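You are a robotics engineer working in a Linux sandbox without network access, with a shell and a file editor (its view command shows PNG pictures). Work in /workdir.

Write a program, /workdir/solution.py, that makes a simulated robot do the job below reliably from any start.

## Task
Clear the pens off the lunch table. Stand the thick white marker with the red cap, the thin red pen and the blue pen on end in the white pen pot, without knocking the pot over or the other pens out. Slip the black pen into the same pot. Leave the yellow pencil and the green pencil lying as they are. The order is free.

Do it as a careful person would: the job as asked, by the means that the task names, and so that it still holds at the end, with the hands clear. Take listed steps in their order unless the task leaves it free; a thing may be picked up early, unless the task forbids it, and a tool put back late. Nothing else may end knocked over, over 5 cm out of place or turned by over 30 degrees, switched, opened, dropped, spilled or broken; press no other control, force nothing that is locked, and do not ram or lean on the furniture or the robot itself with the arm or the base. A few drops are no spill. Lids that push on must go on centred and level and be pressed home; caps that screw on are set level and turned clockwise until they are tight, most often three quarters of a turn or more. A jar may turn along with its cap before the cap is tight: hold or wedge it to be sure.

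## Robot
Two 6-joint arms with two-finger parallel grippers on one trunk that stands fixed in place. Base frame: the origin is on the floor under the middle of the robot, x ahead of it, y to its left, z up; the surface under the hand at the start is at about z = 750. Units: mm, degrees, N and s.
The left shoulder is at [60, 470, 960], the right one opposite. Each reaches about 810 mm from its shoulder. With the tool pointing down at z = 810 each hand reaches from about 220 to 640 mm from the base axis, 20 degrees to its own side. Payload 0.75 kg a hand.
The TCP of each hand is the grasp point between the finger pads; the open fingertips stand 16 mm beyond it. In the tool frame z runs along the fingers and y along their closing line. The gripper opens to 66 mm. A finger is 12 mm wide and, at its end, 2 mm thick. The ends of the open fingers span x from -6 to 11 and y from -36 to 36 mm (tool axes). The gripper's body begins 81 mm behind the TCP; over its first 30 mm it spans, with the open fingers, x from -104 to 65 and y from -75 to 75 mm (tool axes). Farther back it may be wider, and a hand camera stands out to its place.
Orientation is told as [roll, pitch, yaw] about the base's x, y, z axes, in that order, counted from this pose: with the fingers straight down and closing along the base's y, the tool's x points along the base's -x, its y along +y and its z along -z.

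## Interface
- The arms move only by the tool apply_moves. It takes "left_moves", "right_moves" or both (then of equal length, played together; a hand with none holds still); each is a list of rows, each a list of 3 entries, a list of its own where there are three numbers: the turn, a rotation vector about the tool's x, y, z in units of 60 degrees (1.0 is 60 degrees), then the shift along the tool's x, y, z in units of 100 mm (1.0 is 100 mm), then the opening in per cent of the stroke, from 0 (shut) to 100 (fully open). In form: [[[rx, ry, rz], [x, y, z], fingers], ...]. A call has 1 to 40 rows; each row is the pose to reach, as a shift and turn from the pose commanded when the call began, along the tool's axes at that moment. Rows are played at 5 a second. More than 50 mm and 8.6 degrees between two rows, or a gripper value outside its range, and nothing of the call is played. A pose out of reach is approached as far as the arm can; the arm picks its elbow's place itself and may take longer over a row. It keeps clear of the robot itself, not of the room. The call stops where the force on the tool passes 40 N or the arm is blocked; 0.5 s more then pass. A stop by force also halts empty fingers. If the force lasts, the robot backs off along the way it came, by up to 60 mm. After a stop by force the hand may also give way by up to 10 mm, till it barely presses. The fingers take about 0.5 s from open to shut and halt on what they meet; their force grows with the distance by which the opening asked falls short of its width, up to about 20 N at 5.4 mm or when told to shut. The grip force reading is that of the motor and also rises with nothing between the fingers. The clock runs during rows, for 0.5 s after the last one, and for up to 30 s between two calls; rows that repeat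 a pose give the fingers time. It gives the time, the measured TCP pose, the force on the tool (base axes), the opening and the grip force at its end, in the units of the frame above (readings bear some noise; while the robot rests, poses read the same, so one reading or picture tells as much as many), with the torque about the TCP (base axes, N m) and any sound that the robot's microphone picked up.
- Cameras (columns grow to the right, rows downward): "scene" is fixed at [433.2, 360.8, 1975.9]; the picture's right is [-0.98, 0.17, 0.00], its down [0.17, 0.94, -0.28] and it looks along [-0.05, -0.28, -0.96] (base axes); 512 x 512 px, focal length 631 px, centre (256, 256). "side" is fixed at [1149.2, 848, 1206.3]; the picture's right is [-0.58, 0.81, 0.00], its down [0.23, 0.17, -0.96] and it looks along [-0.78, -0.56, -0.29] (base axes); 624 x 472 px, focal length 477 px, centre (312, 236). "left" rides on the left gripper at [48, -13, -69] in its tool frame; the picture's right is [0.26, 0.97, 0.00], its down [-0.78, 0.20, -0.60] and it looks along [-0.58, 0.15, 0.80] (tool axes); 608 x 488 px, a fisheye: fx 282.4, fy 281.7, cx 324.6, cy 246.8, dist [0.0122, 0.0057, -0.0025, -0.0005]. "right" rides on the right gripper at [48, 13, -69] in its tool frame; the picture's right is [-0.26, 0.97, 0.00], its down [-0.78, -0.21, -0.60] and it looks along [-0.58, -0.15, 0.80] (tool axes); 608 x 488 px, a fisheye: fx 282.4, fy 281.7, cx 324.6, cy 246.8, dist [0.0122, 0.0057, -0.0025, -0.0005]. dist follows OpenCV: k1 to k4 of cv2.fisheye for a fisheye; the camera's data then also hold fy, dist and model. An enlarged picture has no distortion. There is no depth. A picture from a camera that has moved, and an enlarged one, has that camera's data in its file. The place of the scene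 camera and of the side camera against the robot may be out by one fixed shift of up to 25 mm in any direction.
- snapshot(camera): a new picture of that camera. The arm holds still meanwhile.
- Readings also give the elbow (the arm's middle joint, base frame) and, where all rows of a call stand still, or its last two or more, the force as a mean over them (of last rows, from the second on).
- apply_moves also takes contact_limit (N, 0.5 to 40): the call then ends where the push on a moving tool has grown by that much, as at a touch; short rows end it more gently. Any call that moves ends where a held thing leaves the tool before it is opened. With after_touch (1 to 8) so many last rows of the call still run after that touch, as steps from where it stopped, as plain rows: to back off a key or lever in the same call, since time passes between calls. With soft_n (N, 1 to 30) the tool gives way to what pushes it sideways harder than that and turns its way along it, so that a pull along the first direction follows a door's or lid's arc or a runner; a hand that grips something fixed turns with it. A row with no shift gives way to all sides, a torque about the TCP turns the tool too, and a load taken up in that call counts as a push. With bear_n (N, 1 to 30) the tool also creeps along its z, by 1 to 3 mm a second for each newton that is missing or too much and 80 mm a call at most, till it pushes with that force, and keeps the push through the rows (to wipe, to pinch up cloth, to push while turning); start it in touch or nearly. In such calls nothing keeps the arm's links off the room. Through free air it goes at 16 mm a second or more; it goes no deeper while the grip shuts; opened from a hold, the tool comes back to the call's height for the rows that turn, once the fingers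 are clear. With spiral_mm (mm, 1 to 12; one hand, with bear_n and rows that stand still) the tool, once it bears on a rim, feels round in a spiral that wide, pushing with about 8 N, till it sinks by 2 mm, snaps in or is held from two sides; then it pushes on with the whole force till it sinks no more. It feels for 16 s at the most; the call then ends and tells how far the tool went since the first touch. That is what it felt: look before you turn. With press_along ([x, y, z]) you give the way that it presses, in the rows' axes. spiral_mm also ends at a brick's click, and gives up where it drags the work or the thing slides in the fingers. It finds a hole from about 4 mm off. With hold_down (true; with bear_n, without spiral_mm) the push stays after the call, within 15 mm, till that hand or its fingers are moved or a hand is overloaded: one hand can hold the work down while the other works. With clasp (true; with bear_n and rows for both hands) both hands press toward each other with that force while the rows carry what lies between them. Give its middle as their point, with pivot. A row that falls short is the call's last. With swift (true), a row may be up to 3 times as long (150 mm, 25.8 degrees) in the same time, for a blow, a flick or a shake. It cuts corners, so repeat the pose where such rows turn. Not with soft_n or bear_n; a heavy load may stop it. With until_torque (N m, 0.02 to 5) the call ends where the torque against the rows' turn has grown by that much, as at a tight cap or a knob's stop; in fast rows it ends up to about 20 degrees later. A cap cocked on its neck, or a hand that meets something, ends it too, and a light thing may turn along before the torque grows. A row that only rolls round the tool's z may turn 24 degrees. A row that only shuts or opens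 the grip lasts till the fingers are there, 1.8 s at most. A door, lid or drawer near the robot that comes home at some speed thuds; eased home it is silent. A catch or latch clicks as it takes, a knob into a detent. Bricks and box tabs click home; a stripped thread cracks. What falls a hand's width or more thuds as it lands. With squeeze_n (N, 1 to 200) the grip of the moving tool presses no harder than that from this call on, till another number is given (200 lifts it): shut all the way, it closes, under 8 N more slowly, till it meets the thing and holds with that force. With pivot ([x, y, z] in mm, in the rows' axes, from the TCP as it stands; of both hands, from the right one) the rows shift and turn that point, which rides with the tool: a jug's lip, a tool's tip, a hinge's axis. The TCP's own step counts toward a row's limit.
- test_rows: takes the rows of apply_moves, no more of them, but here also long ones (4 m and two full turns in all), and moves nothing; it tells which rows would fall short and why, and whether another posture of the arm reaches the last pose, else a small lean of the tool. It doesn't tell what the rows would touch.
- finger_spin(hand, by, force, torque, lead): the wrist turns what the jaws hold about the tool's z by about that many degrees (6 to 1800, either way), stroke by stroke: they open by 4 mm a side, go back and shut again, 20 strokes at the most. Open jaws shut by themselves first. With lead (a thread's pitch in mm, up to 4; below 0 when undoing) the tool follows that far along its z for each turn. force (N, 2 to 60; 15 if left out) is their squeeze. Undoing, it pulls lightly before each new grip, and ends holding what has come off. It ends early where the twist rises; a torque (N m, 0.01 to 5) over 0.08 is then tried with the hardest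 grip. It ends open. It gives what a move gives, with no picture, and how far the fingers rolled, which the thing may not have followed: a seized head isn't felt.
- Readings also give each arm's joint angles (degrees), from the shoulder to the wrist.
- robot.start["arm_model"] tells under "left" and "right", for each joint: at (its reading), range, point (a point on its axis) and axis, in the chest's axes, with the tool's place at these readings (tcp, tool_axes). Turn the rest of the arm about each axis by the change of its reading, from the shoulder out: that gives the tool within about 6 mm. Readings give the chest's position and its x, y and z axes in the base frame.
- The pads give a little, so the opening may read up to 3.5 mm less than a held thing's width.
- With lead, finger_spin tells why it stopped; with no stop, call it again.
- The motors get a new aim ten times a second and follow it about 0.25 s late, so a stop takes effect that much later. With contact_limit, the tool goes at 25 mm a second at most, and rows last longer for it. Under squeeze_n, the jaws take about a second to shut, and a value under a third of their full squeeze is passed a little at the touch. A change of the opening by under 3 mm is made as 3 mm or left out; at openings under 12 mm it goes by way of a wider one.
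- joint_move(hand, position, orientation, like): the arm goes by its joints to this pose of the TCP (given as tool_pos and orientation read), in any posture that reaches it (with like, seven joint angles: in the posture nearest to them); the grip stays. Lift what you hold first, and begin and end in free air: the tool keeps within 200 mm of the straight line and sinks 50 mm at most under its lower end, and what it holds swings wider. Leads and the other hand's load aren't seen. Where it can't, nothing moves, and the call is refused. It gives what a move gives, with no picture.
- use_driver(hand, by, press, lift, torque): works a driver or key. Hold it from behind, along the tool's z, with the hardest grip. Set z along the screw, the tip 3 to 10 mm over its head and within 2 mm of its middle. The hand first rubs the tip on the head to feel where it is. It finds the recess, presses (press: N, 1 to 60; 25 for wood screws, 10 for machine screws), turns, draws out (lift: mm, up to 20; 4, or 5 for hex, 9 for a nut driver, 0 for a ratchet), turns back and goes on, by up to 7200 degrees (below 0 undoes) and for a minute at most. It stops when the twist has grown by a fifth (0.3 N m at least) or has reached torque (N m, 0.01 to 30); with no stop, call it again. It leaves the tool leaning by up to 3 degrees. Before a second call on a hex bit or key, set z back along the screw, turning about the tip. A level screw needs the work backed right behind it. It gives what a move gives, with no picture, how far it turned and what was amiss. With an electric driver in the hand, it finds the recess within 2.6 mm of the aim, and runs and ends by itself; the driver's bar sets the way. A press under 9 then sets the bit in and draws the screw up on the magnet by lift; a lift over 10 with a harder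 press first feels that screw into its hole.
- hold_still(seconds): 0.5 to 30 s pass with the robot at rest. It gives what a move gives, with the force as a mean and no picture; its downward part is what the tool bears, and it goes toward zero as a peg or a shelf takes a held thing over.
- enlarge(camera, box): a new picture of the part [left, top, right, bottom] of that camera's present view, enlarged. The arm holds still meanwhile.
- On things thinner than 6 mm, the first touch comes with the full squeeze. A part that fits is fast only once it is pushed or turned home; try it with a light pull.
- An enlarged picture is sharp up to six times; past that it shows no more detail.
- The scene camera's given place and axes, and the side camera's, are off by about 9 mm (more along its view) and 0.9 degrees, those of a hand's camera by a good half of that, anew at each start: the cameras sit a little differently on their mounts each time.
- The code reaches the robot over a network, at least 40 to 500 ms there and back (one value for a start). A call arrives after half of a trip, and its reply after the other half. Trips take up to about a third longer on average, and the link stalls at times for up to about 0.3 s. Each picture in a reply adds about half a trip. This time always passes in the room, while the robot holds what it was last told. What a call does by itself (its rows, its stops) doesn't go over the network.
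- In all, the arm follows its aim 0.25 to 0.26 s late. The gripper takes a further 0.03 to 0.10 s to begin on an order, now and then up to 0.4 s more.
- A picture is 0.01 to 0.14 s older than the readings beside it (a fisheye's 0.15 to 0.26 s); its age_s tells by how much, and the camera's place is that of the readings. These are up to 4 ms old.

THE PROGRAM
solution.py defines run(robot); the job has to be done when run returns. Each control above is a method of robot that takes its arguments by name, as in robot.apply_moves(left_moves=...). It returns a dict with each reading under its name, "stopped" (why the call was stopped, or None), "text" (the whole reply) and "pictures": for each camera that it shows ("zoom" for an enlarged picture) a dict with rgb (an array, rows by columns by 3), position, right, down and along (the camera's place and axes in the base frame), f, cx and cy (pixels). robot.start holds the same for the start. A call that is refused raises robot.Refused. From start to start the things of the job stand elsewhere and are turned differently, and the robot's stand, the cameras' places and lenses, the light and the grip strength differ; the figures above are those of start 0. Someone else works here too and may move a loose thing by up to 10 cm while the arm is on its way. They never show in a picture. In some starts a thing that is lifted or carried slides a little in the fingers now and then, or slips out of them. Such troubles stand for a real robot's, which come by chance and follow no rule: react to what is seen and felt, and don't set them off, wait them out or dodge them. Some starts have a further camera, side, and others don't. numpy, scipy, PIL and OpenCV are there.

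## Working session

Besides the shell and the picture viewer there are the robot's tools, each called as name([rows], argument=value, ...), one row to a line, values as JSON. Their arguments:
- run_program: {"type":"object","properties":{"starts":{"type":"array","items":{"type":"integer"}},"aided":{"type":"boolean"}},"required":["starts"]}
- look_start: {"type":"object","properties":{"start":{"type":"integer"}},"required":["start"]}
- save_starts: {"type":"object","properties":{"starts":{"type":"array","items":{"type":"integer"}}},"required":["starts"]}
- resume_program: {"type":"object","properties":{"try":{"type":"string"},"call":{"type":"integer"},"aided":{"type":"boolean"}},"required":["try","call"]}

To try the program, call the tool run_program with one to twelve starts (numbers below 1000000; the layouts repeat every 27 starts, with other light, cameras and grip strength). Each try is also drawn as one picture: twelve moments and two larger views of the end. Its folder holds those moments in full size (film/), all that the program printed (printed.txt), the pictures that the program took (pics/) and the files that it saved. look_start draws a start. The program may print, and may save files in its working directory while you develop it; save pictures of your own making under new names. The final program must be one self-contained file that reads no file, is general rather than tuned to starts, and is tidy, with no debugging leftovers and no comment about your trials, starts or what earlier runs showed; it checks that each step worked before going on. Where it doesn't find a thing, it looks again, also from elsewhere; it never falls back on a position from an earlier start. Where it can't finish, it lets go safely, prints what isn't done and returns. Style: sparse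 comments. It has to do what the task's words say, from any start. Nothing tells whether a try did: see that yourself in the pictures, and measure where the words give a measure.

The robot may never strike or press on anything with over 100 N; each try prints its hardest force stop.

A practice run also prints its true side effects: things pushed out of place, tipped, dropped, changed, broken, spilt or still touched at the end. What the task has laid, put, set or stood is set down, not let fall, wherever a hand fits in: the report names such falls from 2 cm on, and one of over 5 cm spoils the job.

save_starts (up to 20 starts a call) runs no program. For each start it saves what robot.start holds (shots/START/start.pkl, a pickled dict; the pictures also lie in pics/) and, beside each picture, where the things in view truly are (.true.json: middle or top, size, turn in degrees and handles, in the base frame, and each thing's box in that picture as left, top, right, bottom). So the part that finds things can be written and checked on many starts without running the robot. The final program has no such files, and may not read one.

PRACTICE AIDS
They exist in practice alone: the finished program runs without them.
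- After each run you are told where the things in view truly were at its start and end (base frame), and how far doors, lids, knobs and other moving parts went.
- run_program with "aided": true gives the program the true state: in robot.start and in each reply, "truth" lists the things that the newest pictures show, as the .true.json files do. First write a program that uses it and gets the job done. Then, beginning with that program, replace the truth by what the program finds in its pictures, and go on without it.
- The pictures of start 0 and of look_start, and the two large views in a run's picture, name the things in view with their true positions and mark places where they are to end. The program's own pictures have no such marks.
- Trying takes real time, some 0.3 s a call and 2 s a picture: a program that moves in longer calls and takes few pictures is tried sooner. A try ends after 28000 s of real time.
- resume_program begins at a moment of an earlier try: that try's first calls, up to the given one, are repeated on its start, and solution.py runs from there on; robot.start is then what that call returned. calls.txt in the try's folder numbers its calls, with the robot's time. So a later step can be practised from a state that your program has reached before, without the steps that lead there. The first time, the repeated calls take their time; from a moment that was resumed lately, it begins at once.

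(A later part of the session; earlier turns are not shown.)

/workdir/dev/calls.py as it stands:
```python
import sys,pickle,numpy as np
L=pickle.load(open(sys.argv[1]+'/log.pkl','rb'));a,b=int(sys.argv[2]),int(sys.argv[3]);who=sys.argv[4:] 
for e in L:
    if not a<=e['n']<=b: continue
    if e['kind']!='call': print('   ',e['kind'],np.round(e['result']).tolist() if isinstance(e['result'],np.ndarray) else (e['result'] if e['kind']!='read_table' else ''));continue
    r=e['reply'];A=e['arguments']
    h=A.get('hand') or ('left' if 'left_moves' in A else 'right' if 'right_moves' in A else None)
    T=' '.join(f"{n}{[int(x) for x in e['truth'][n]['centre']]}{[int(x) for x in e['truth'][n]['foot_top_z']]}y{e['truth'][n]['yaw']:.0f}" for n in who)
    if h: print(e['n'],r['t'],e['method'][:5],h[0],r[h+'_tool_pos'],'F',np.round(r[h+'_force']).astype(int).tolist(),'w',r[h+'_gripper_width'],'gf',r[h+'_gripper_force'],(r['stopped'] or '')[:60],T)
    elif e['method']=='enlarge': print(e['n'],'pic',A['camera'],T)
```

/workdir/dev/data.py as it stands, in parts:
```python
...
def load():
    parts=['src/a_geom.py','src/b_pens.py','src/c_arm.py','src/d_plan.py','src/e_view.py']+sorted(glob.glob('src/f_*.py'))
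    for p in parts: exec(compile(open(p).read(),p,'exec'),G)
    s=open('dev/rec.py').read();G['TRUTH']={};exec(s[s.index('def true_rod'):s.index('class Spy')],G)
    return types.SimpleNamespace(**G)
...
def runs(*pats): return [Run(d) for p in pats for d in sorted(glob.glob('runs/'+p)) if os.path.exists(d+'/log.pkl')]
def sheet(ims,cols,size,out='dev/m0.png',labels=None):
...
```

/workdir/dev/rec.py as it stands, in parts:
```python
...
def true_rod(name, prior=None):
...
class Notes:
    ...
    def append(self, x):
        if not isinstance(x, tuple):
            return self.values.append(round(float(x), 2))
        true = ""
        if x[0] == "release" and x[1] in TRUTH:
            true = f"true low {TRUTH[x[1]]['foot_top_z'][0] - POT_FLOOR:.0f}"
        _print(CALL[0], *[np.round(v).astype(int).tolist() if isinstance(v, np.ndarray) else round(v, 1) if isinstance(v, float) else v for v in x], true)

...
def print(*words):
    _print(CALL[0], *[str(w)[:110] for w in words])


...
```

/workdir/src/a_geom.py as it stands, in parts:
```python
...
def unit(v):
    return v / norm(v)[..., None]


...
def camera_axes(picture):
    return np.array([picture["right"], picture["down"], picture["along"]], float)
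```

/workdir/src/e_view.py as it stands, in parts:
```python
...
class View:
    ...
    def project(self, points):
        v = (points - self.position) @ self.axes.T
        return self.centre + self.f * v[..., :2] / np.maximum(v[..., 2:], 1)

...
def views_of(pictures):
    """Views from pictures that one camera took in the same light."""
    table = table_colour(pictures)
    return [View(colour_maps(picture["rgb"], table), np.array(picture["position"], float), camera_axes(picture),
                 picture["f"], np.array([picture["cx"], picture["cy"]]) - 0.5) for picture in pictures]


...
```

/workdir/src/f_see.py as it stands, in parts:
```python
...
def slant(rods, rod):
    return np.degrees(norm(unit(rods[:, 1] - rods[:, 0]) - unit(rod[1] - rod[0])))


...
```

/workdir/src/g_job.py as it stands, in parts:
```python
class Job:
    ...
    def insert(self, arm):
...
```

View /workdir/dev/m0.png

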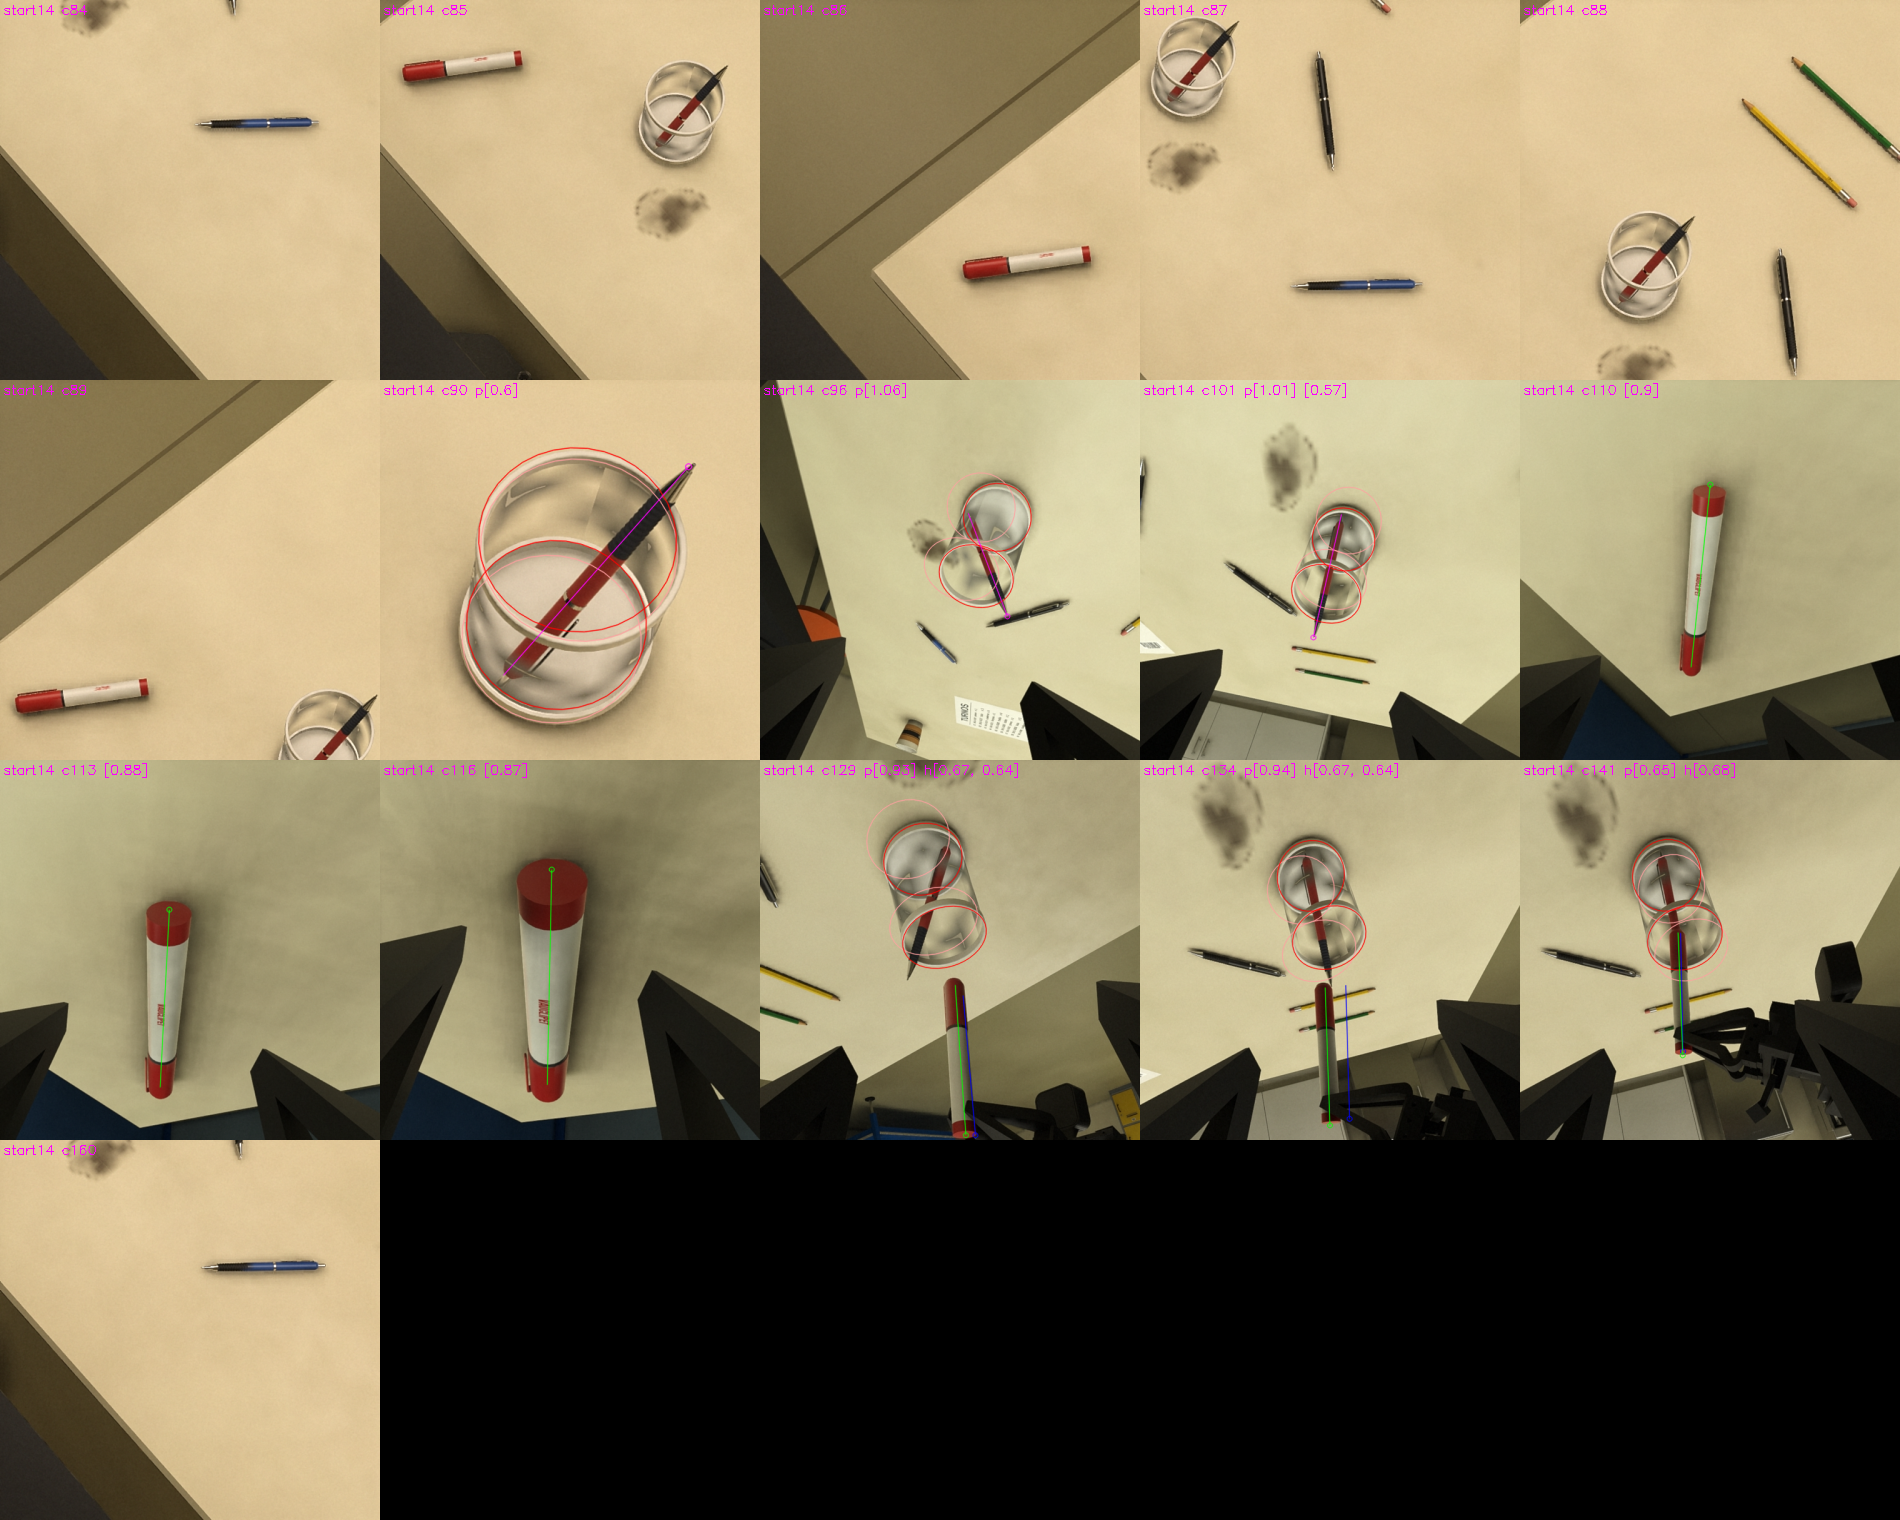

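```bash
cd /workdir; for s in 9 10 28 5; do echo == $s; cut -c1-170 runs/014_start$s/printed.txt; done
```

```text
== 9
11 plan marker left (0, 18.0, 20, 0, 0) True 0.0 
16 Looking again: the marker pen lies too far from where it was expected.
25 plan marker left (0, 18.0, 20, 0, 0) True 0.7 
58 lean marker 2.5 [12, 7, 156] 127.0 
74 release marker 2.0 0.0 -2.5 [-2, -1, 0] [-17, 2, 3] [-16, 3, 4] true low 0
104 plan red left (0, 28.0, 0, -8, 0) True 3.4 
130 Looking again: the red pen is no longer in the hand.
154 plan red left (0, 28.0, 28, 0, 0) True 3.0 
189 lean red 4.8 [4, 16, 152] 134.3 
205 release red 6.8 0.0 -1.4 [1, 0, 0] [-5, 23, 5] [-5, 25, 4] true low 1
236 plan blue right (0, 28.0, 20, 0, 0) True 0.0 
255 Looking again: the blue pen is no longer in the hand.
281 plan blue right (0, 28.0, 20, 0, 0) True 0.7 
318 lean blue 2.9 [10, 0, 159] 117.3 
334 release blue 14.2 15.0 -4.9 [-1, 3, 0] [9, 13, 16] [7, 8, 4] true low 11
364 plan black right (1, 60, 30, 0, 0) False 1.0 
373 Looking again: the black pen is not where it was seen.
398 plan black right (1, 112, 38, -8, -14) False 15.7 
403 Looking again: the black pen lies too far from where it was expected.
425 plan black right (1, 112, 38, -8, -28) False 17.1 
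448 Looking again: the black pen is no longer in the hand.
471 plan black right (1, 60, 38, 0, 0) False 4.3 
477 Looking again: the black pen lies too far from where it was expected.
499 plan black right (1, 60, 45, 0, 0) False 7.0 
507 Looking again: the black pen lies too far from where it was expected.
530 plan black right (1, 60, 45, 0, 0) False 7.9 
581 plan black left (0, 28.0, 20, 0, 0) True 0.0 
616 lean black 4.6 [6, 5, 172] 110.4 
632 release black 10.2 0.0 -0.7 [0, -2, 0] [-4, 15, 5] [-5, 15, 4] true low 0
661 The marker and the three pens stand in the pot.
calls 661 pictures 169 t [876.6]
== 10
11 plan marker left (0, 18.0, 20, 0, 0) True 0.0 
16 Looking again: the marker pen lies too far from where it was expected.
25 plan marker left (0, 18.0, 20, 0, 0) True 0.7 
33 Looking again: the marker pen is not where it was seen.
43 plan marker left (0, 18.0, 28, 0, 0) True 0.8 
75 lean marker 2.6 [5, -9, 170] 109.2 
92 release marker 1.8 5.0 -0.2 [1, 1, 0] [-4, 7, 16] [-6, 11, 4] true low -1
120 plan red left (1, 60, 20, 0, 0) False 0.0 
172 plan red left (0, 28.0, 20, 0, 0) True 0.0 
204 lean red 4.5 [1, -7, 162] 115.6 
221 release red 4.9 0.0 -0.2 [2, -4, 0] [-15, 4, 11] [-24, 6, 4] true low -1
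250 plan blue right (1, 60, 20, 0, 0) False 0.0 
298 plan blue left (0, 28.0, 20, 0, 0) True 0.0 
328 lean blue 3.0 [-12, 0, 152] 125.3 
344 release blue 5.4 0.0 -0.5 [-1, -1, 0] [-17, -10, 5] [-18, -9, 4] true low -1
373 plan black right (1, 60, 38, 0, 0) False 3.9 
378 Looking again: the black pen lies too far from where it was expected.
399 plan black right (1, 60, 45, -8, 0) False 8.1 
407 Looking again: the black pen lies too far from where it was expected.
429 plan black right (1, 60, 38, -8, 0) False 4.8 
434 Looking again: the black pen lies too far from where it was expected.
455 plan black right (1, 60, 38, -15, 0) False 8.4 
506 plan black left (0, 28.0, 20, 0, 0) True 0.0 
517 Looking again: stopped in row 1 (left hand): the force on the tool passed its limit at 40 N (the readings are 
541 plan black left (0, 28.0, 20, 0, 0) True 0.7 
552 Looking again: stopped in row 1 (left hand): the force on the tool passed its limit at 40 N (the readings are 
576 plan black left (0, 28.0, 28, 0, 0) True 0.8 
606 lean black 2.5 [-17, 5, 147] 131.8 
622 release black 10.5 0.0 0.7 [0, -2, 0] [-13, -16, 7] [-17, -16, 4] true low -1
651 The marker and the three pens stand in the pot.
calls 651 pictures 174 t [710.0]
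== 28
10 plan black right (0, 28.0, 20, 0, 0) True 0.0 
15 Looking again: the black pen lies too far from where it was expected.
24 plan black right (0, 28.0, 20, 0, 0) True 0.7 
53 lean black 3.1 [-4, -6, 153] 126.2 
69 release black 0.4 0.0 -1.9 [5, 3, 0] [0, -10, 4] [-3, -17, 4] true low -1
98 plan marker left (0, 18.0, 20, 0, 0) True 0.0 
116 Looking again: the grip missed the marker pen.
141 plan marker left (0, 18.0, 20, 0, 0) True 0.7 
159 Looking again: the grip missed the marker pen.
185 plan marker left (0, 18.0, 28, 0, 0) True 0.8 
203 Looking again: the marker pen is no longer in the hand.
228 plan red left (0, 28.0, 20, 0, 0) True 0.0 
231 Looking again: the pot has been moved.
254 plan red left (0, 28.0, 20, 0, 0) True 0.7 
257 Looking again: the pot has been moved.
280 plan red left (0, 28.0, 28, 0, 0) True 0.8 
283 Looking again: the pot has been moved.
305 plan blue right (1, 60, 20, 15, 0) False 8.8 
364 plan marker left (0, 18.0, 10, 0, 0) True 1.0 
397 lean marker 0.5 [-28, -16, 150] 129.9 
414 release marker 4.5 0.0 -0.3 [-1, -1, 0] [-13, -4, 13] [-19, -3, 4] true low -2
457 plan red left (0, 28.0, 10, 0, 0) True 1.0 
460 Looking again: the pot has been moved.
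496 plan blue right (0, 28.0, 20, 0, 0) True 0.0 
524 lean blue 3.4 [7, -2, 146] 130.5 
540 release blue 6.3 0.0 -4.9 [0, 2, 0] [-18, 9, 1] [-19, 8, 4] true low -1
582 plan red left (0, 28.0, 20, -8, 0) True 1.3 
591 Looking again: the red pen lies too far from where it was expected.
628 plan red left (0, 28.0, 20, 8, 0) True 1.3 
652 Looking again: stopped in row 1 (left hand): the held thing left the tool; the commanded pose is now the measu
692 plan red left (0, 28.0, 20, 0, 0) True 1.4 
728 lean red 4.6 [-24, -1, 151] 130.3 
744 release red 15.0 0.0 1.6 [-1, -1, 0] [-9, -24, 8] [-12, -25, 4] true low -1
789 The marker and the three pens stand in the pot.
calls 789 pictures 208 t [873.0]
== 5
13 plan red left (0, 28.0, 20, 0, 0) True 0.0 
22 Looking again: the red pen lies too far from where it was expected.
32 plan red left (0, 28.0, 28, 0, -14) True 3.4 
52 Looking again: the red pen does not sit well in the fingers.
79 plan marker left (0, 18.0, 20, 0, 0) True 0.0 
113 lean marker 0.7 [6, 1, 153] 125.0 
129 release marker 0.1 0.0 0.4 [1, 2, 0] [-1, 7, 6] [-3, 7, 4] true low 0
156 plan red left (0, 28.0, 20, 0, 0) True 0.7 
188 lean red 0.9 [9, 2, 152] 123.5 
204 release red 14.6 25.0 -4.9 [1, 3, 0] [10, -9, 26] [8, -6, 4] true low 22
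231 plan blue right (0, 60, 20, 0, 0) False 0.0 
285 plan blue left (0, 28.0, 20, 0, 0) True 0.0 
317 lean blue 3.8 [-2, 3, 150] 126.1 
333 release blue 14.2 30.0 -3.3 [-2, -1, 0] [-12, -13, 33] [-17, -10, 4] true low 28
361 plan black right (0, 60, 20, 0, 0) False 0.0 
410 plan black left (0, 28.0, 20, 0, 0) True 0.0 
441 lean black 2.9 [0, 1, 155] 121.7 
448 Looking again: the black pen is not over its place in the pot.
487 lean black 21.5 [-14, 33, 170] 117.0 
502 lean black 0.7 [0, 2, 161] 113.3 
518 release black 13.8 0.0 -1.4 [0, 1, 0] [2, 25, 5] [5, 24, 4] true low -1
545 The marker and the three pens stand in the pot.
calls 545 pictures 131 t [716.3]
```

```bash
cd /workdir; python - <<'E'
import sys;sys.path.insert(0,'dev');from data import *
for nm,a,b in (('014_start9',360,540),('014_start10',370,460),('014_start28',580,592),('014_start5',10,33)):
    r=runs(nm)[0];print(nm)
    for e in r.log:
        if a<=e['n']<=b and e['kind']=='find_lying':
            A=e['arguments'];t=true_rod(e,A[1],A[2])
            res=e['result']
            print(e['n'],A[1],'prior',A[2].mean(0),'found',None if res is None else (res.mean(0),round(float(S.slant(res[None]*S.FLAT,A[2])[0]),1)),'true',t.mean(0),e['scores'])
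E
python dev/calls.py runs/014_start10 508 517 black | cut -c1-220; python dev/calls.py runs/014_start10 545 552 black | cut -c1-220
```

```text
014_start9
370 black prior [551.4 -62.9 755. ] found (array([545.5, -51.6, 752. ]), 0.9) true [548. -60. 755.] [0.97]
373 black prior [545.5 -51.6 752. ] found None true [639. -20. 755.] [-0.0]
403 black prior [643.9 -22.2 755. ] found (array([640.1,  -7.7, 750.8]), 1.0) true [639. -20. 755.] [0.95]
430 black prior [640.1  -7.7 755. ] found (array([642.5,  -8.4, 752.8]), 1.1) true [639. -20. 755.] [0.97]
433 black prior [642.5  -8.4 752.8] found (array([642.5,  -7. , 753. ]), 1.6) true [639. -20. 755.] [0.92]
436 black prior [642.5  -7.  753. ] found (array([635.2, -13.9, 757.6]), 1.4) true [639. -20. 755.] [0.75]
477 black prior [616.6 -46.9 755. ] found (array([626.7, -42.1, 750.4]), 0.8) true [620. -52. 756.] [0.87]
504 black prior [626.6 -42.  755. ] found (array([625.5, -41.3, 751.4]), 0.8) true [620. -52. 756.] [0.99]
507 black prior [625.5 -41.3 751.4] found (array([625.6, -37.9, 751.4]), 0.7) true [620. -52. 756.] [0.91]
535 black prior [625.6 -38.  755. ] found (array([624.4, -42.6, 754.1]), 0.5) true [620. -52. 756.] [0.99]
538 black prior [624.4 -42.6 754.1] found (array([623.8, -40.1, 753.3]), 1.5) true [620. -52. 756.] [0.91]
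014_start10
378 black prior [ 670.6 -156.2  755. ] found (array([ 683.6, -144.7,  754.9]), 5.3) true [ 676. -151.  755.] [0.97]
404 black prior [ 683.6 -144.6  755. ] found (array([ 680.9, -146.5,  758.2]), 4.9) true [ 676. -151.  755.] [0.99]
407 black prior [ 680.9 -146.5  758.2] found (array([ 678.1, -156.2,  763.3]), 2.3) true [ 676. -151.  755.] [0.92]
434 black prior [ 678.2 -156.1  755. ] found (array([ 682.5, -142.8,  755.9]), 4.1) true [ 676. -151.  755.] [0.97]
460 black prior [ 682.6 -142.7  755. ] found (array([ 677. , -141.4,  757.8]), 5.3) true [ 676. -151.  755.] [0.96]
014_start28
587 red prior [528.8 129.5 755. ] found (array([523.2, 142.9, 755.4]), 0.3) true [530. 129. 755.] [0.96]
591 red prior [523.2 142.9 755.4] found (array([556.2,  87.6, 764.2]), 0.8) true [564.  64. 755.] [0.79]
014_start5
18 red prior [513.6 127.4 755. ] found (array([524.4, 111.8, 756.2]), 0.8) true [520. 113. 755.] [0.96]
22 red prior [524.4 111.8 756.2] found (array([593.6, 131.2, 765.1]), 1.6) true [607. 134. 755.] [0.8]
508 549.3 joint l [403.2, 26.7, 880.8] F [-7, 9, 2] w 65.5 gf 0.0  black[419, -22, 755][748, 761]y99
510 pic left black[419, -22, 755][748, 761]y99
    find_lying [[406.0, 55.0, 758.0], [421.0, -85.0, 742.0]]
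511 551.8 apply l [406.3, 32.6, 814.5] F [2, -3, 6] w 65.5 gf 0.1  black[419, -22, 755][748, 761]y99
513 pic left black[419, -22, 755][748, 761]y99
    find_lying [[401.0, 54.0, 758.0], [415.0, -87.0, 743.0]]
514 554.0 apply l [403.5, 34.2, 781.1] F [3, -2, 4] w 34.5 gf 0.1  black[419, -22, 755][748, 761]y99
516 pic left black[419, -22, 755][748, 761]y99
    find_lying [[402.0, 47.0, 751.0], [414.0, -93.0, 733.0]]
517 556.4 apply l [404.1, 30.5, 765.7] F [3, -4, 1] w 33.9 gf 0.2 stopped in row 1 (left hand): the force on the tool passed i black[419, -22, 755][748, 761]y99
545 pic left black[419, -22, 755][748, 761]y99
    find_lying [[406.0, 55.0, 757.0], [421.0, -86.0, 743.0]]
546 590.3 apply l [407.1, 32.2, 814.1] F [2, -3, 5] w 65.5 gf 0.0  black[419, -22, 755][748, 761]y99
548 pic left black[419, -22, 755][748, 761]y99
    find_lying [[402.0, 54.0, 759.0], [416.0, -87.0, 743.0]]
549 592.7 apply l [404.1, 33.6, 780.7] F [3, -3, 5] w 34.5 gf 0.0  black[419, -22, 755][748, 761]y99
551 pic left black[419, -22, 755][748, 761]y99
    find_lying [[402.0, 44.0, 747.0], [414.0, -97.0, 737.0]]
552 595.1 apply l [405.1, 28.0, 765.5] F [0, -1, 1] w 34.2 gf 0.0 stopped in row 1 (left hand): the force on the tool passed i black[419, -22, 755][748, 761]y99
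```

```bash
cd /workdir; python dev/calls.py runs/014_start28 99 117 marker | cut -c1-200; python dev/calls.py runs/014_start28 142 160 marker | cut -c1-200;  python dev/calls.py runs/014_start28 186 204 marker | cut -c1-200
```

```text
99 108.9 joint l [574.1, 278.8, 927.0] F [-16, 6, -1] w 66.0 gf 0.0  marker[624, 262, 759][750, 768]y-12
100 109.8 joint l [572.1, 279.1, 882.4] F [-5, 2, 3] w 66.0 gf 0.1  marker[624, 262, 759][750, 768]y-12
102 pic left marker[624, 262, 759][750, 768]y-12
    find_lying [[544.0, 285.0, 761.0], [675.0, 256.0, 754.0]]
103 112.4 apply l [557.8, 283.3, 818.7] F [4, 0, 6] w 66.0 gf 0.0  marker[624, 262, 759][750, 768]y-12
105 pic left marker[624, 262, 759][750, 768]y-12
    find_lying [[543.0, 284.0, 764.0], [675.0, 256.0, 755.0]]
106 114.8 apply l [556.8, 283.4, 787.3] F [4, -1, 6] w 42.9 gf 0.1  marker[624, 262, 759][750, 768]y-12
108 pic left marker[624, 262, 759][750, 768]y-12
    find_lying [[542.0, 284.0, 765.0], [674.0, 257.0, 757.0]]
109 117.0 apply l [554.8, 283.4, 775.2] F [4, -1, 6] w 42.9 gf 0.1  marker[624, 262, 759][750, 768]y-12
110 117.8 apply l [554.2, 283.6, 770.2] F [2, 0, 6] w 42.9 gf 0.0  marker[624, 262, 759][750, 768]y-12
111 118.6 apply l [554.1, 283.4, 766.8] F [2, 1, 5] w 42.9 gf 0.1  marker[624, 262, 759][750, 768]y-12
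112 119.4 apply l [554.2, 283.3, 765.9] F [-5, 3, 12] w 42.9 gf 0.1  marker[624, 262, 759][750, 768]y-12
113 120.2 apply l [555.1, 283.1, 765.8] F [-9, 5, 19] w 42.6 gf 0.1  marker[624, 262, 759][750, 768]y-12
114 121.0 apply l [554.9, 283.2, 765.8] F [-6, 4, 4] w 42.9 gf 0.0  marker[624, 262, 759][750, 768]y-12
115 122.6 apply l [553.3, 280.0, 765.9] F [1, -3, 3] w 26.4 gf 0.9  marker[624, 262, 759][750, 768]y-12
116 124.2 apply l [553.5, 280.9, 765.7] F [-4, 1, 3] w 0.0 gf 14.7  marker[630, 260, 759][750, 768]y-11
117 125.6 apply l [554.6, 286.6, 765.7] F [-7, 6, 1] w 33.3 gf 0.2  marker[630, 260, 759][750, 768]y-11
142 154.1 joint l [562.4, 279.5, 926.3] F [-15, 6, 0] w 66.0 gf 0.1  marker[630, 260, 759][750, 768]y-11
143 155.0 joint l [558.8, 280.6, 880.5] F [-13, 5, 1] w 66.0 gf 0.0  marker[630, 260, 759][750, 768]y-11
145 pic left marker[630, 260, 759][750, 768]y-11
    find_lying [[549.0, 282.0, 763.0], [681.0, 256.0, 755.0]]
146 157.6 apply l [562.1, 278.8, 820.7] F [4, -2, 5] w 66.0 gf 0.0  marker[630, 260, 759][750, 768]y-11
148 pic left marker[630, 260, 759][750, 768]y-11
    find_lying [[549.0, 281.0, 766.0], [681.0, 256.0, 756.0]]
149 160.3 apply l [561.7, 279.9, 788.5] F [4, -1, 6] w 42.9 gf 0.1  marker[630, 260, 759][750, 768]y-11
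151 pic left marker[630, 260, 759][750, 768]y-11
    find_lying [[548.0, 281.0, 766.0], [680.0, 256.0, 757.0]]
152 162.5 apply l [560.4, 280.9, 775.3] F [5, -2, 6] w 42.9 gf 0.1  marker[630, 260, 759][750, 768]y-11
153 163.3 apply l [559.4, 281.2, 769.7] F [0, 2, 6] w 42.9 gf 0.0  marker[630, 260, 759][750, 768]y-11
154 164.1 apply l [559.3, 280.6, 765.9] F [-4, 3, 6] w 42.9 gf 0.0  marker[630, 260, 759][750, 768]y-11
155 164.9 apply l [559.8, 280.5, 765.7] F [-7, 4, 13] w 42.9 gf 0.0  marker[630, 260, 759][750, 768]y-11
156 165.9 apply l [560.2, 280.2, 765.6] F [-12, 5, 18] w 42.6 gf 0.0  marker[630, 260, 759][750, 768]y-11
157 166.7 apply l [560.2, 280.3, 765.5] F [-3, 1, 5] w 42.9 gf 0.1  marker[630, 260, 759][750, 768]y-11
158 168.3 apply l [558.8, 277.1, 765.8] F [-3, -1, 4] w 26.4 gf 1.1  marker[630, 260, 759][750, 768]y-11
159 169.7 apply l [557.9, 275.8, 766.0] F [-1, -2, 3] w 0.0 gf 20.8  marker[637, 257, 759][750, 768]y-7
160 171.1 apply l [558.0, 275.7, 765.9] F [-4, 2, 0] w 33.9 gf 0.0  marker[637, 257, 759][750, 768]y-7
186 200.6 joint l [566.0, 274.3, 925.8] F [-14, 7, 0] w 66.0 gf 0.1  marker[637, 257, 759][750, 768]y-7
187 201.5 joint l [564.5, 274.4, 882.4] F [-3, 1, 5] w 66.0 gf 0.1  marker[637, 257, 759][750, 768]y-7
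189 pic left marker[637, 257, 759][750, 768]y-7
    find_lying [[553.0, 275.0, 763.0], [687.0, 261.0, 754.0]]
190 204.2 apply l [564.5, 275.5, 819.4] F [5, -2, 5] w 66.0 gf 0.1  marker[637, 257, 759][750, 768]y-7
192 pic left marker[637, 257, 759][750, 768]y-7
    find_lying [[554.0, 274.0, 763.0], [688.0, 261.0, 755.0]]
193 206.6 apply l [562.8, 277.1, 781.3] F [-12, 6, 6] w 43.8 gf 0.0  marker[637, 257, 759][750, 768]y-7
195 pic left marker[637, 257, 759][750, 768]y-7
    find_lying [[558.0, 274.0, 760.0], [692.0, 260.0, 755.0]]
196 208.8 apply l [563.6, 275.8, 766.9] F [-13, 7, 7] w 43.8 gf 0.1  marker[637, 257, 759][750, 768]y-7
197 209.6 apply l [565.1, 275.2, 765.6] F [-16, 7, 10] w 43.8 gf 0.1  marker[637, 257, 759][750, 768]y-7
198 210.4 apply l [566.5, 274.4, 765.6] F [-14, 6, 14] w 43.5 gf 0.1  marker[637, 257, 759][750, 768]y-7
199 211.2 apply l [567.7, 274.1, 765.4] F [-23, 10, 20] w 43.5 gf 0.0  marker[637, 257, 759][750, 768]y-7
200 212.0 apply l [567.6, 274.2, 765.3] F [-9, 6, 6] w 43.5 gf 0.1  marker[637, 257, 759][750, 768]y-7
201 214.2 apply l [568.4, 277.5, 765.6] F [-6, 3, 8] w 27.3 gf 2.8  marker[637, 257, 759][750, 768]y-7
202 215.6 apply l [569.4, 282.9, 765.5] F [-13, 11, 10] w 15.3 gf 17.4  marker[637, 256, 759][749, 769]y-15
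203 217.7 apply l [563.1, 279.8, 797.4] F [1, 0, 0] w 0.0 gf 25.5 stopped in row 4 (left hand): the held thing left the tool;  marker[660, 238, 759][747, 770]y-34
204 218.7 apply l [562.5, 279.7, 797.3] F [-7, 3, -1] w 33.9 gf 0.1  marker[660, 238, 759][747, 770]y-34
```

```bash
cd /workdir; cat > dev/t_pick.py <<'E'
import sys;sys.path.insert(0,'dev');from data import *
from scipy.spatial.transform import Rotation
for r in runs(*sys.argv[1:]):
    seq=[];name=None
    for i,e in enumerate(r.log):
        if e['kind']=='find_lying':
            if e['arguments'][3]==70: seq=[]
            seq.append(e);name=e['arguments'][1]
        if e['kind']=='call' and e['arguments'].get('squeeze_n') and len(seq)==3:
            A=e['arguments'];h='left' if 'left_moves' in A else 'right'
            if A[h+'_moves'][-1][2]!=0: continue
            R=Rotation.from_euler('xyz',e['reply'][h+'_orientation'],degrees=True).as_matrix()@S.DOWN
            p=np.array(e['reply'][h+'_tool_pos'])
            low=min((p+R@[x,y,16])[2] for x in(-6,6) for y in(-2,2))
            t=true_rod(seq[-1],name,seq[-1]['result']);ax=S.unit(t[1]-t[0]);side=np.cross(S.UP,ax)
            tip=p+R@[0,0,13]
            spot=(tip-t[0])@ax
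            o=[]
            for s in seq:
                f=s['result'];d=f[0]+S.unit(f[1]-f[0])*spot-(t[0]+ax*spot)
                o.append(f"[{d@ax:4.0f}{d@side:4.0f}{d[2]:4.0f} s{f[1,2]-f[0,2]:3.0f}]")
            print(r.name[4:],e['n'],h[0],f"{name:6} touch {low-750:4.1f} spot {spot:4.0f} side {(tip-t[0])@side:3.0f} w {e['reply'][h+'_gripper_width']:4.1f}",*o)
            seq=[]
E
python dev/t_pick.py '010*' '014*'
```

```text
start1 45 l marker touch -1.1 spot    8 side   7 w 15.7 [ -10  10   7 s-13] [  -9  11   3 s-11] [  -8  11   1 s -9]
start1 201 r blue   touch  1.8 spot   68 side  -6 w  8.6 [   4   1   3 s -0] [   5  -2   3 s  0] [   5  -4   4 s  2]
start1 259 r blue   touch  1.7 spot   17 side   7 w  7.7 [  -6   1   2 s  1] [  -9   3   7 s -2] [ -10   5   8 s -3]
start1 335 r black  touch  1.3 spot   22 side   6 w  8.0 [  -7  -2   3 s -4] [  -7   2   3 s -2] [  -5   2   3 s -2]
start1 410 l red    touch  0.5 spot   19 side   1 w  8.0 [  -9   1   1 s -6] [  -8   3  -0 s -5] [  -8   4   1 s -6]
start3 42 l red    touch  2.6 spot   34 side   6 w  8.1 [   8   8  -1 s -3] [   9   3  -2 s -2] [  10   1  -1 s -1]
start3 116 l marker touch  4.7 spot   27 side  -2 w 15.7 [  10  -0   5 s  1] [   5  -1   7 s  0] [   3  -3   7 s  1]
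start3 220 r blue   touch  1.9 spot   29 side  -7 w  8.1 [   9  -9  -0 s  2] [   5  -8   2 s  1] [   3  -7   5 s  1]
start3 293 r black  touch -0.3 spot   32 side  -6 w  8.4 [  -5   0  -2 s -7] [  -2  -3  -2 s -4] [   4  -5  -4 s -3]
start3 423 r black  touch  2.2 spot   29 side  -2 w  8.1 [  10  -2   1 s  1] [   6  -3   4 s  1] [   4  -3   5 s  1]
start10 61 l marker touch  5.2 spot   19 side   1 w 15.7 [  10  -1   2 s  2] [   3  -4   6 s  0] [  -2  -6   5 s  1]
start10 138 l red    touch -1.4 spot   62 side   7 w  9.0 [   2  -4  -9 s  6] [  -1   4  -8 s 10] [  -2   6  -7 s 10]
start10 189 l red    touch  2.5 spot   29 side  -2 w  8.1 [   8   1  -1 s -1] [   5  -4  -2 s -1] [   3  -7  -1 s -1]
start10 267 r blue   touch  5.2 spot   63 side  -0 w  9.0 [  -9  -1   5 s -4] [  -2  -1   5 s -3] [  -0   2   5 s -4]
start10 313 l blue   touch -1.5 spot   29 side -11 w  8.1 [  -6  -2  -1 s-17] [  -3  -7  -4 s-13] [   4  -9  -7 s-10]
start10 475 r black  touch  9.6 spot   64 side  -4 w  9.0 [  -8  -5   3 s -9] [  -5   1   1 s -9] [   2   2   6 s -1]
start10 591 l black  touch -1.9 spot   20 side -10 w  7.8 [  -2  -3  -7 s-10] [   8  -9 -10 s-10] [  -6 -10 -11 s-18]
start11 31 l red    touch  3.2 spot   68 side  12 w  8.8 [  -3  11   5 s -1] [   3  10   6 s  1] [   5  11   5 s  1]
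start11 75 l marker touch -2.4 spot   15 side   2 w 16.0 [ -11   1   5 s-14] [  -8   3   5 s-15] [  -6   5   3 s-13]
start11 152 l red    touch -0.0 spot   24 side -10 w  7.8 [  -3   3   2 s -7] [  -2  -3   2 s -8] [  -3  -7   3 s -8]
start11 265 r blue   touch  1.7 spot   63 side   2 w  9.2 [   7  -1   0 s -2] [   6   2   3 s -2] [   6   3   5 s -2]
start11 317 l blue   touch  3.0 spot   31 side -14 w  8.2 [  11  -6   1 s  0] [   7 -11   3 s -0] [   5 -14   4 s  1]
start11 397 l black  touch  2.6 spot   28 side -13 w  8.2 [  10  -8   5 s  0] [   6 -11   4 s  1] [   4 -15   5 s  2]
start13 28 l red    touch -0.3 spot   29 side   3 w  8.1 [  -1  -1  -4 s -6] [   2  -0  -5 s -7] [   4   1  -5 s -7]
start13 103 l marker touch  2.1 spot   19 side  -2 w 15.9 [   3  -2   2 s -4] [   3  -0   1 s -4] [   2   1   1 s -3]
start13 206 r blue   touch  1.6 spot   37 side   1 w  8.4 [   8   1   1 s -1] [  11   3  -0 s -1] [  12   4   1 s  0]
start13 287 r black  touch  0.4 spot   36 side   6 w  7.8 [   7   3  -0 s -6] [  10   1  -0 s -7] [   6   1   1 s-20]
start14 44 l red    touch  1.4 spot   26 side  -3 w  8.2 [   4  -4   1 s -1] [   1  -3   2 s -2] [   0  -3  -0 s  0]
start14 122 l marker touch -1.5 spot   18 side   6 w 16.0 [  -5   7   5 s-14] [  -2   8  -0 s-10] [  -3   8  -1 s -9]
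start14 222 r blue   touch  0.1 spot   26 side  -7 w  8.0 [  -5  -3   2 s-18] [  -3  -4  -2 s-13] [  -1  -5  -4 s -9]
start14 299 r black  touch  2.3 spot   26 side  -2 w  8.0 [   1  -1  -2 s -7] [   0  -4  -2 s -5] [  -0  -5  -3 s -3]
start28 39 r black  touch  1.5 spot   24 side   2 w  8.1 [  -2  -6  -0 s -7] [  -1  -3  -2 s -6] [  -2  -0  -3 s -3]
start28 116 l marker touch -1.4 spot   -1 side   4 w  0.0 [ -16   6   2 s -6] [ -16   5   5 s -9] [ -17   4   6 s -8]
start28 159 l marker touch -1.1 spot   -2 side   2 w  0.0 [ -16   6   4 s -8] [ -16   5   7 s-10] [ -17   5   7 s -8]
start28 202 l marker touch -1.5 spot    3 side  18 w 15.3 [ -18   8   4 s -9] [ -17   7   4 s -8] [ -13   7   1 s -5]
start28 325 r blue   touch  1.8 spot   60 side  -6 w  9.0 [  -3   2  -4 s  2] [  -2  -1  -7 s  3] [  -2  -3  -8 s  2]
start28 383 l marker touch -0.1 spot    1 side  -5 w 15.3 [ -17   3   4 s -5] [ -16   2   8 s-10] [ -17   2   9 s-10]
start28 512 r blue   touch  2.0 spot   21 side   0 w  8.1 [   1  -5  -2 s -7] [  -3  -2  -3 s -7] [  -4  -1  -5 s -5]
start28 652 l red    touch  1.1 spot    8 side  -4 w  0.0 [ -19  -4   2 s -5] [ -19  -4   4 s -5] [ -17  -2   3 s -5]
start28 712 l red    touch  0.8 spot   11 side  -6 w  6.6 [ -16  -5   0 s -2] [ -15  -3   2 s -3] [ -15  -3   4 s -3]
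start4 44 l marker touch  2.5 spot   15 side  -2 w 16.0 [  -3   0   4 s -1] [  -6   1   8 s -2] [  -4   2   4 s  3]
start4 125 l red    touch  2.6 spot   22 side   0 w  7.6 [  -5   1   0 s -5] [  -2  -0  -1 s -3] [  -1  -1   1 s -3]
start4 209 r black  touch  5.2 spot   57 side  -1 w  9.0 [  -2 -13   0 s -0] [  -4  -7   1 s -0] [  -3  -6   4 s  0]
start4 256 r black  touch  3.1 spot   65 side  -9 w  9.0 [  -1 -15   0 s  1] [  -2  -9  -1 s -1] [   1  -7   4 s -0]
start4 308 l blue   touch -0.1 spot   26 side  -3 w  8.3 [  -8  -1  -2 s -4] [  -2   0  -4 s -3] [   0   1  -2 s -3]
start4 384 l black  touch -0.7 spot   29 side  11 w  8.0 [  -2   9  -2 s -7] [  -1   7  -2 s -3] [   3   8  -7 s-12]
start5 51 l red    touch  2.4 spot   28 side  -2 w  7.9 [   5  -2   0 s -1] [   4  -3   1 s -2] [   1  -3   2 s -2]
start5 98 l marker touch -0.6 spot   15 side   0 w 15.8 [  -5   4   3 s-10] [  -2   4   1 s -7] [  -3   3   2 s -8]
start5 173 l red    touch  0.4 spot   28 side  -2 w  7.9 [  -0  -0   1 s -5] [   1  -1   2 s -6] [   3  -1   1 s -5]
start5 249 r blue   touch  4.4 spot   65 side   0 w  8.6 [  10  -6   3 s  0] [   6  -4   3 s  1] [   4  -2   4 s -0]
start5 302 l blue   touch  1.8 spot   29 side  -1 w  7.9 [   3   2  -1 s -6] [   3   1   2 s -7] [   2   1   3 s -6]
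start5 377 r black  touch -0.2 spot   60 side -13 w  9.1 [  -4 -10  -3 s -6] [   1 -12  -4 s -6] [   3 -12  -3 s -4]
start5 426 l black  touch  2.1 spot   32 side  -1 w  8.2 [   4  -0  -1 s -4] [   6   0  -0 s -5] [   6   0   0 s -4]
start9 44 l marker touch  2.1 spot   11 side   2 w 15.8 [  -0   6   3 s  1] [  -5   6   5 s -1] [  -8   5   6 s -2]
start9 128 l red    touch  0.9 spot   25 side   4 w  7.7 [  -8   2   0 s -3] [  -4   2   2 s -7] [  -3   0   3 s -8]
start9 174 l red    touch  3.5 spot   21 side   0 w  7.9 [  -0   1  -2 s  0] [  -1   2  -2 s  2] [  -6   2   0 s  1]
start9 254 r blue   touch  2.3 spot   40 side   2 w  8.6 [   9   3  -1 s -3] [   7   1  -1 s -2] [  10   0  -2 s -2]
start9 300 r blue   touch  2.7 spot   36 side  -1 w  8.4 [  10   3  -2 s -3] [   6   1  -1 s -3] [   6   1   0 s -2]
start9 446 r black  touch  2.9 spot  104 side -14 w 11.0 [ -12  -0  -1 s  4] [ -13  -1  -1 s  4] [  -5  -6   3 s  2]
start9 547 r black  touch  2.2 spot   54 side  -2 w  8.8 [ -10  -4  -1 s  4] [ -11  -6  -2 s  2] [ -11  -7  -1 s  4]
start9 600 l black  touch  2.5 spot   32 side  -3 w  8.4 [  -0  -4  -3 s  0] [   5  -2  -7 s -1] [   7   1  -5 s -2]
```

```bash
cd /workdir; ls shots/28 shots/28/pics; python - <<'E'
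import sys;sys.path.insert(0,'dev');from data import *
ims=[]
for s in (28,3,9,40):
    st=pickle.load(open(f'shots/{s}/start.pkl','rb'))
    for h in('left','right'): ims.append(np.array(st['pictures'][h]['rgb']))
sheet(ims,4,480)
print({k:v for k,v in st['pictures']['left'].items() if k!='rgb'})
E
```

```text
shots/28:
pics
start.pkl

shots/28/pics:
000_left.json
000_left.png
000_left.true.json
000_right.json
000_right.png
000_right.true.json
000_scene.json
000_scene.png
000_scene.true.json
000_side.json
000_side.png
000_side.true.json
{'position': array([ 247.1,  184.7, 1208.4]), 'right': array([-0.3,  1. ,  0. ]), 'down': array([0.8, 0.2, 0.6]), 'along': array([ 0.6,  0.2, -0.8]), 'f': 282.4, 'cx': 324.6, 'cy': 246.8, 'fy': 281.7, 'dist': array([ 0.,  0., -0., -0.]), 'model': 'fisheye', 'age_s': 0.228}
```

View /workdir/dev/m0.png

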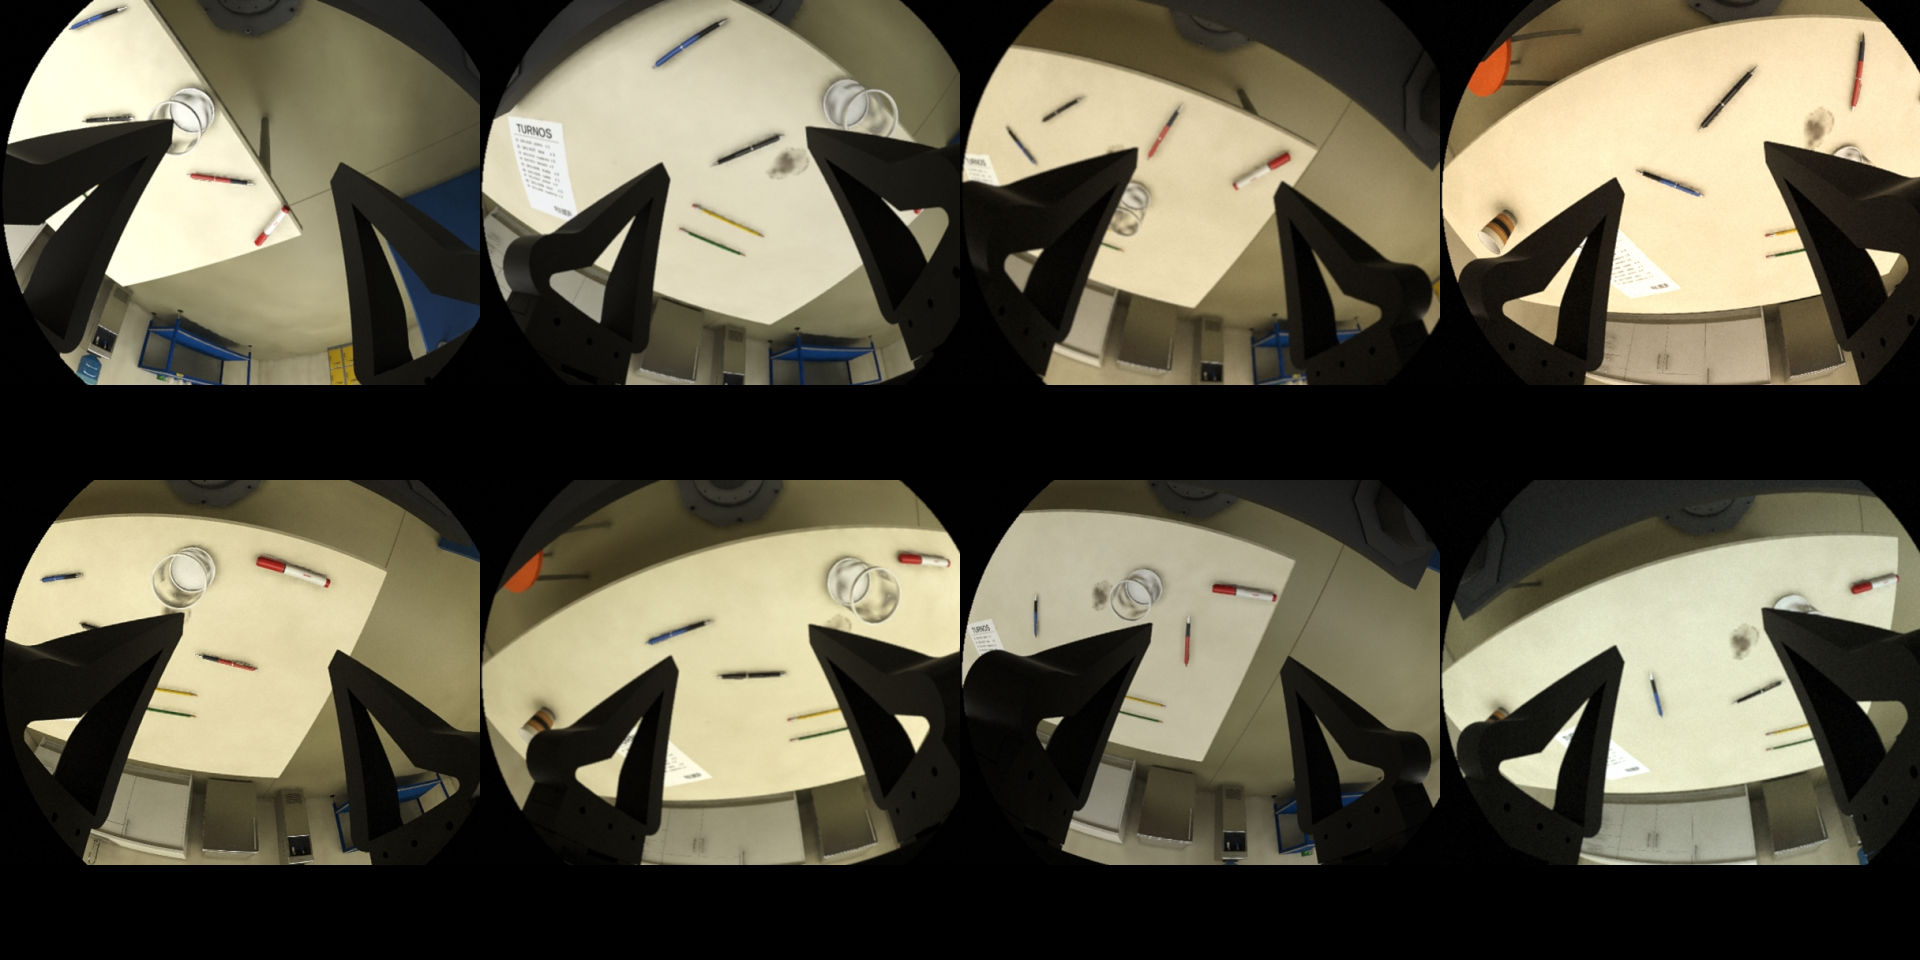

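```bash
cd /workdir; cat > dev/fing.py <<'E'
import sys;sys.path.insert(0,'dev');from data import *
from scipy.spatial.transform import Rotation
def tool_view(s,h,f=500,n=560):
    st=pickle.load(open(f'shots/{s}/start.pkl','rb'));P=st['pictures'][h]
    p=np.array(st[h+'_tool_pos']);R=Rotation.from_euler('xyz',st[h+'_orientation'],degrees=True).as_matrix()@S.DOWN
    K=np.array([[P['f'],0,P['cx']-.5],[0,P['fy'],P['cy']-.5],[0,0,1]]);K2=np.array([[f,0,n/2-.5],[0,f,n/2-.5],[0,0,1]])
    m=cv2.fisheye.initUndistortRectifyMap(K,np.array(P['dist'],float),np.eye(3),K2,(n,n),cv2.CV_32FC1)
    rgb=cv2.remap(np.array(P['rgb']),*m,cv2.INTER_LINEAR)
    ax=S.camera_axes(P)@R
    v=S.views_of([dict(rgb=rgb,position=R.T@(P['position']-p),right=ax[0],down=ax[1],along=ax[2],f=f,cx=n/2,cy=n/2)])[0];v.rgb=rgb;v.width=st[h+'_gripper_width']
    return v
if __name__=='__main__':
    ims=[]
    for s in (28,3,9):
        for h in('left','right'):
            v=tool_view(s,h);im=np.clip(255*(v.rgb/255.)**.5,0,255).astype(np.uint8);print(v.position,v.width)
            for y in(-33,33):
                cv2.polylines(im,[(v.project(np.array([[-6,y,-20],[-6,y,16],[6,y,16],[6,y,-20.]]))*16).astype(np.int32)],False,(255,0,0),1,cv2.LINE_AA,4)
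            ims.append(im)
    sheet(ims,3,560)
E
python dev/fing.py
```

```text
[ 47.8 -12.1 -68.9] 66.0
[ 48.2  11.5 -69.7] 66.0
[ 48.5 -12.4 -68.9] 66.1
[ 46.8  12.5 -69.8] 66.1
[ 47.2 -12.3 -68.9] 66.0
[ 48.8  12.5 -69.7] 66.0
```

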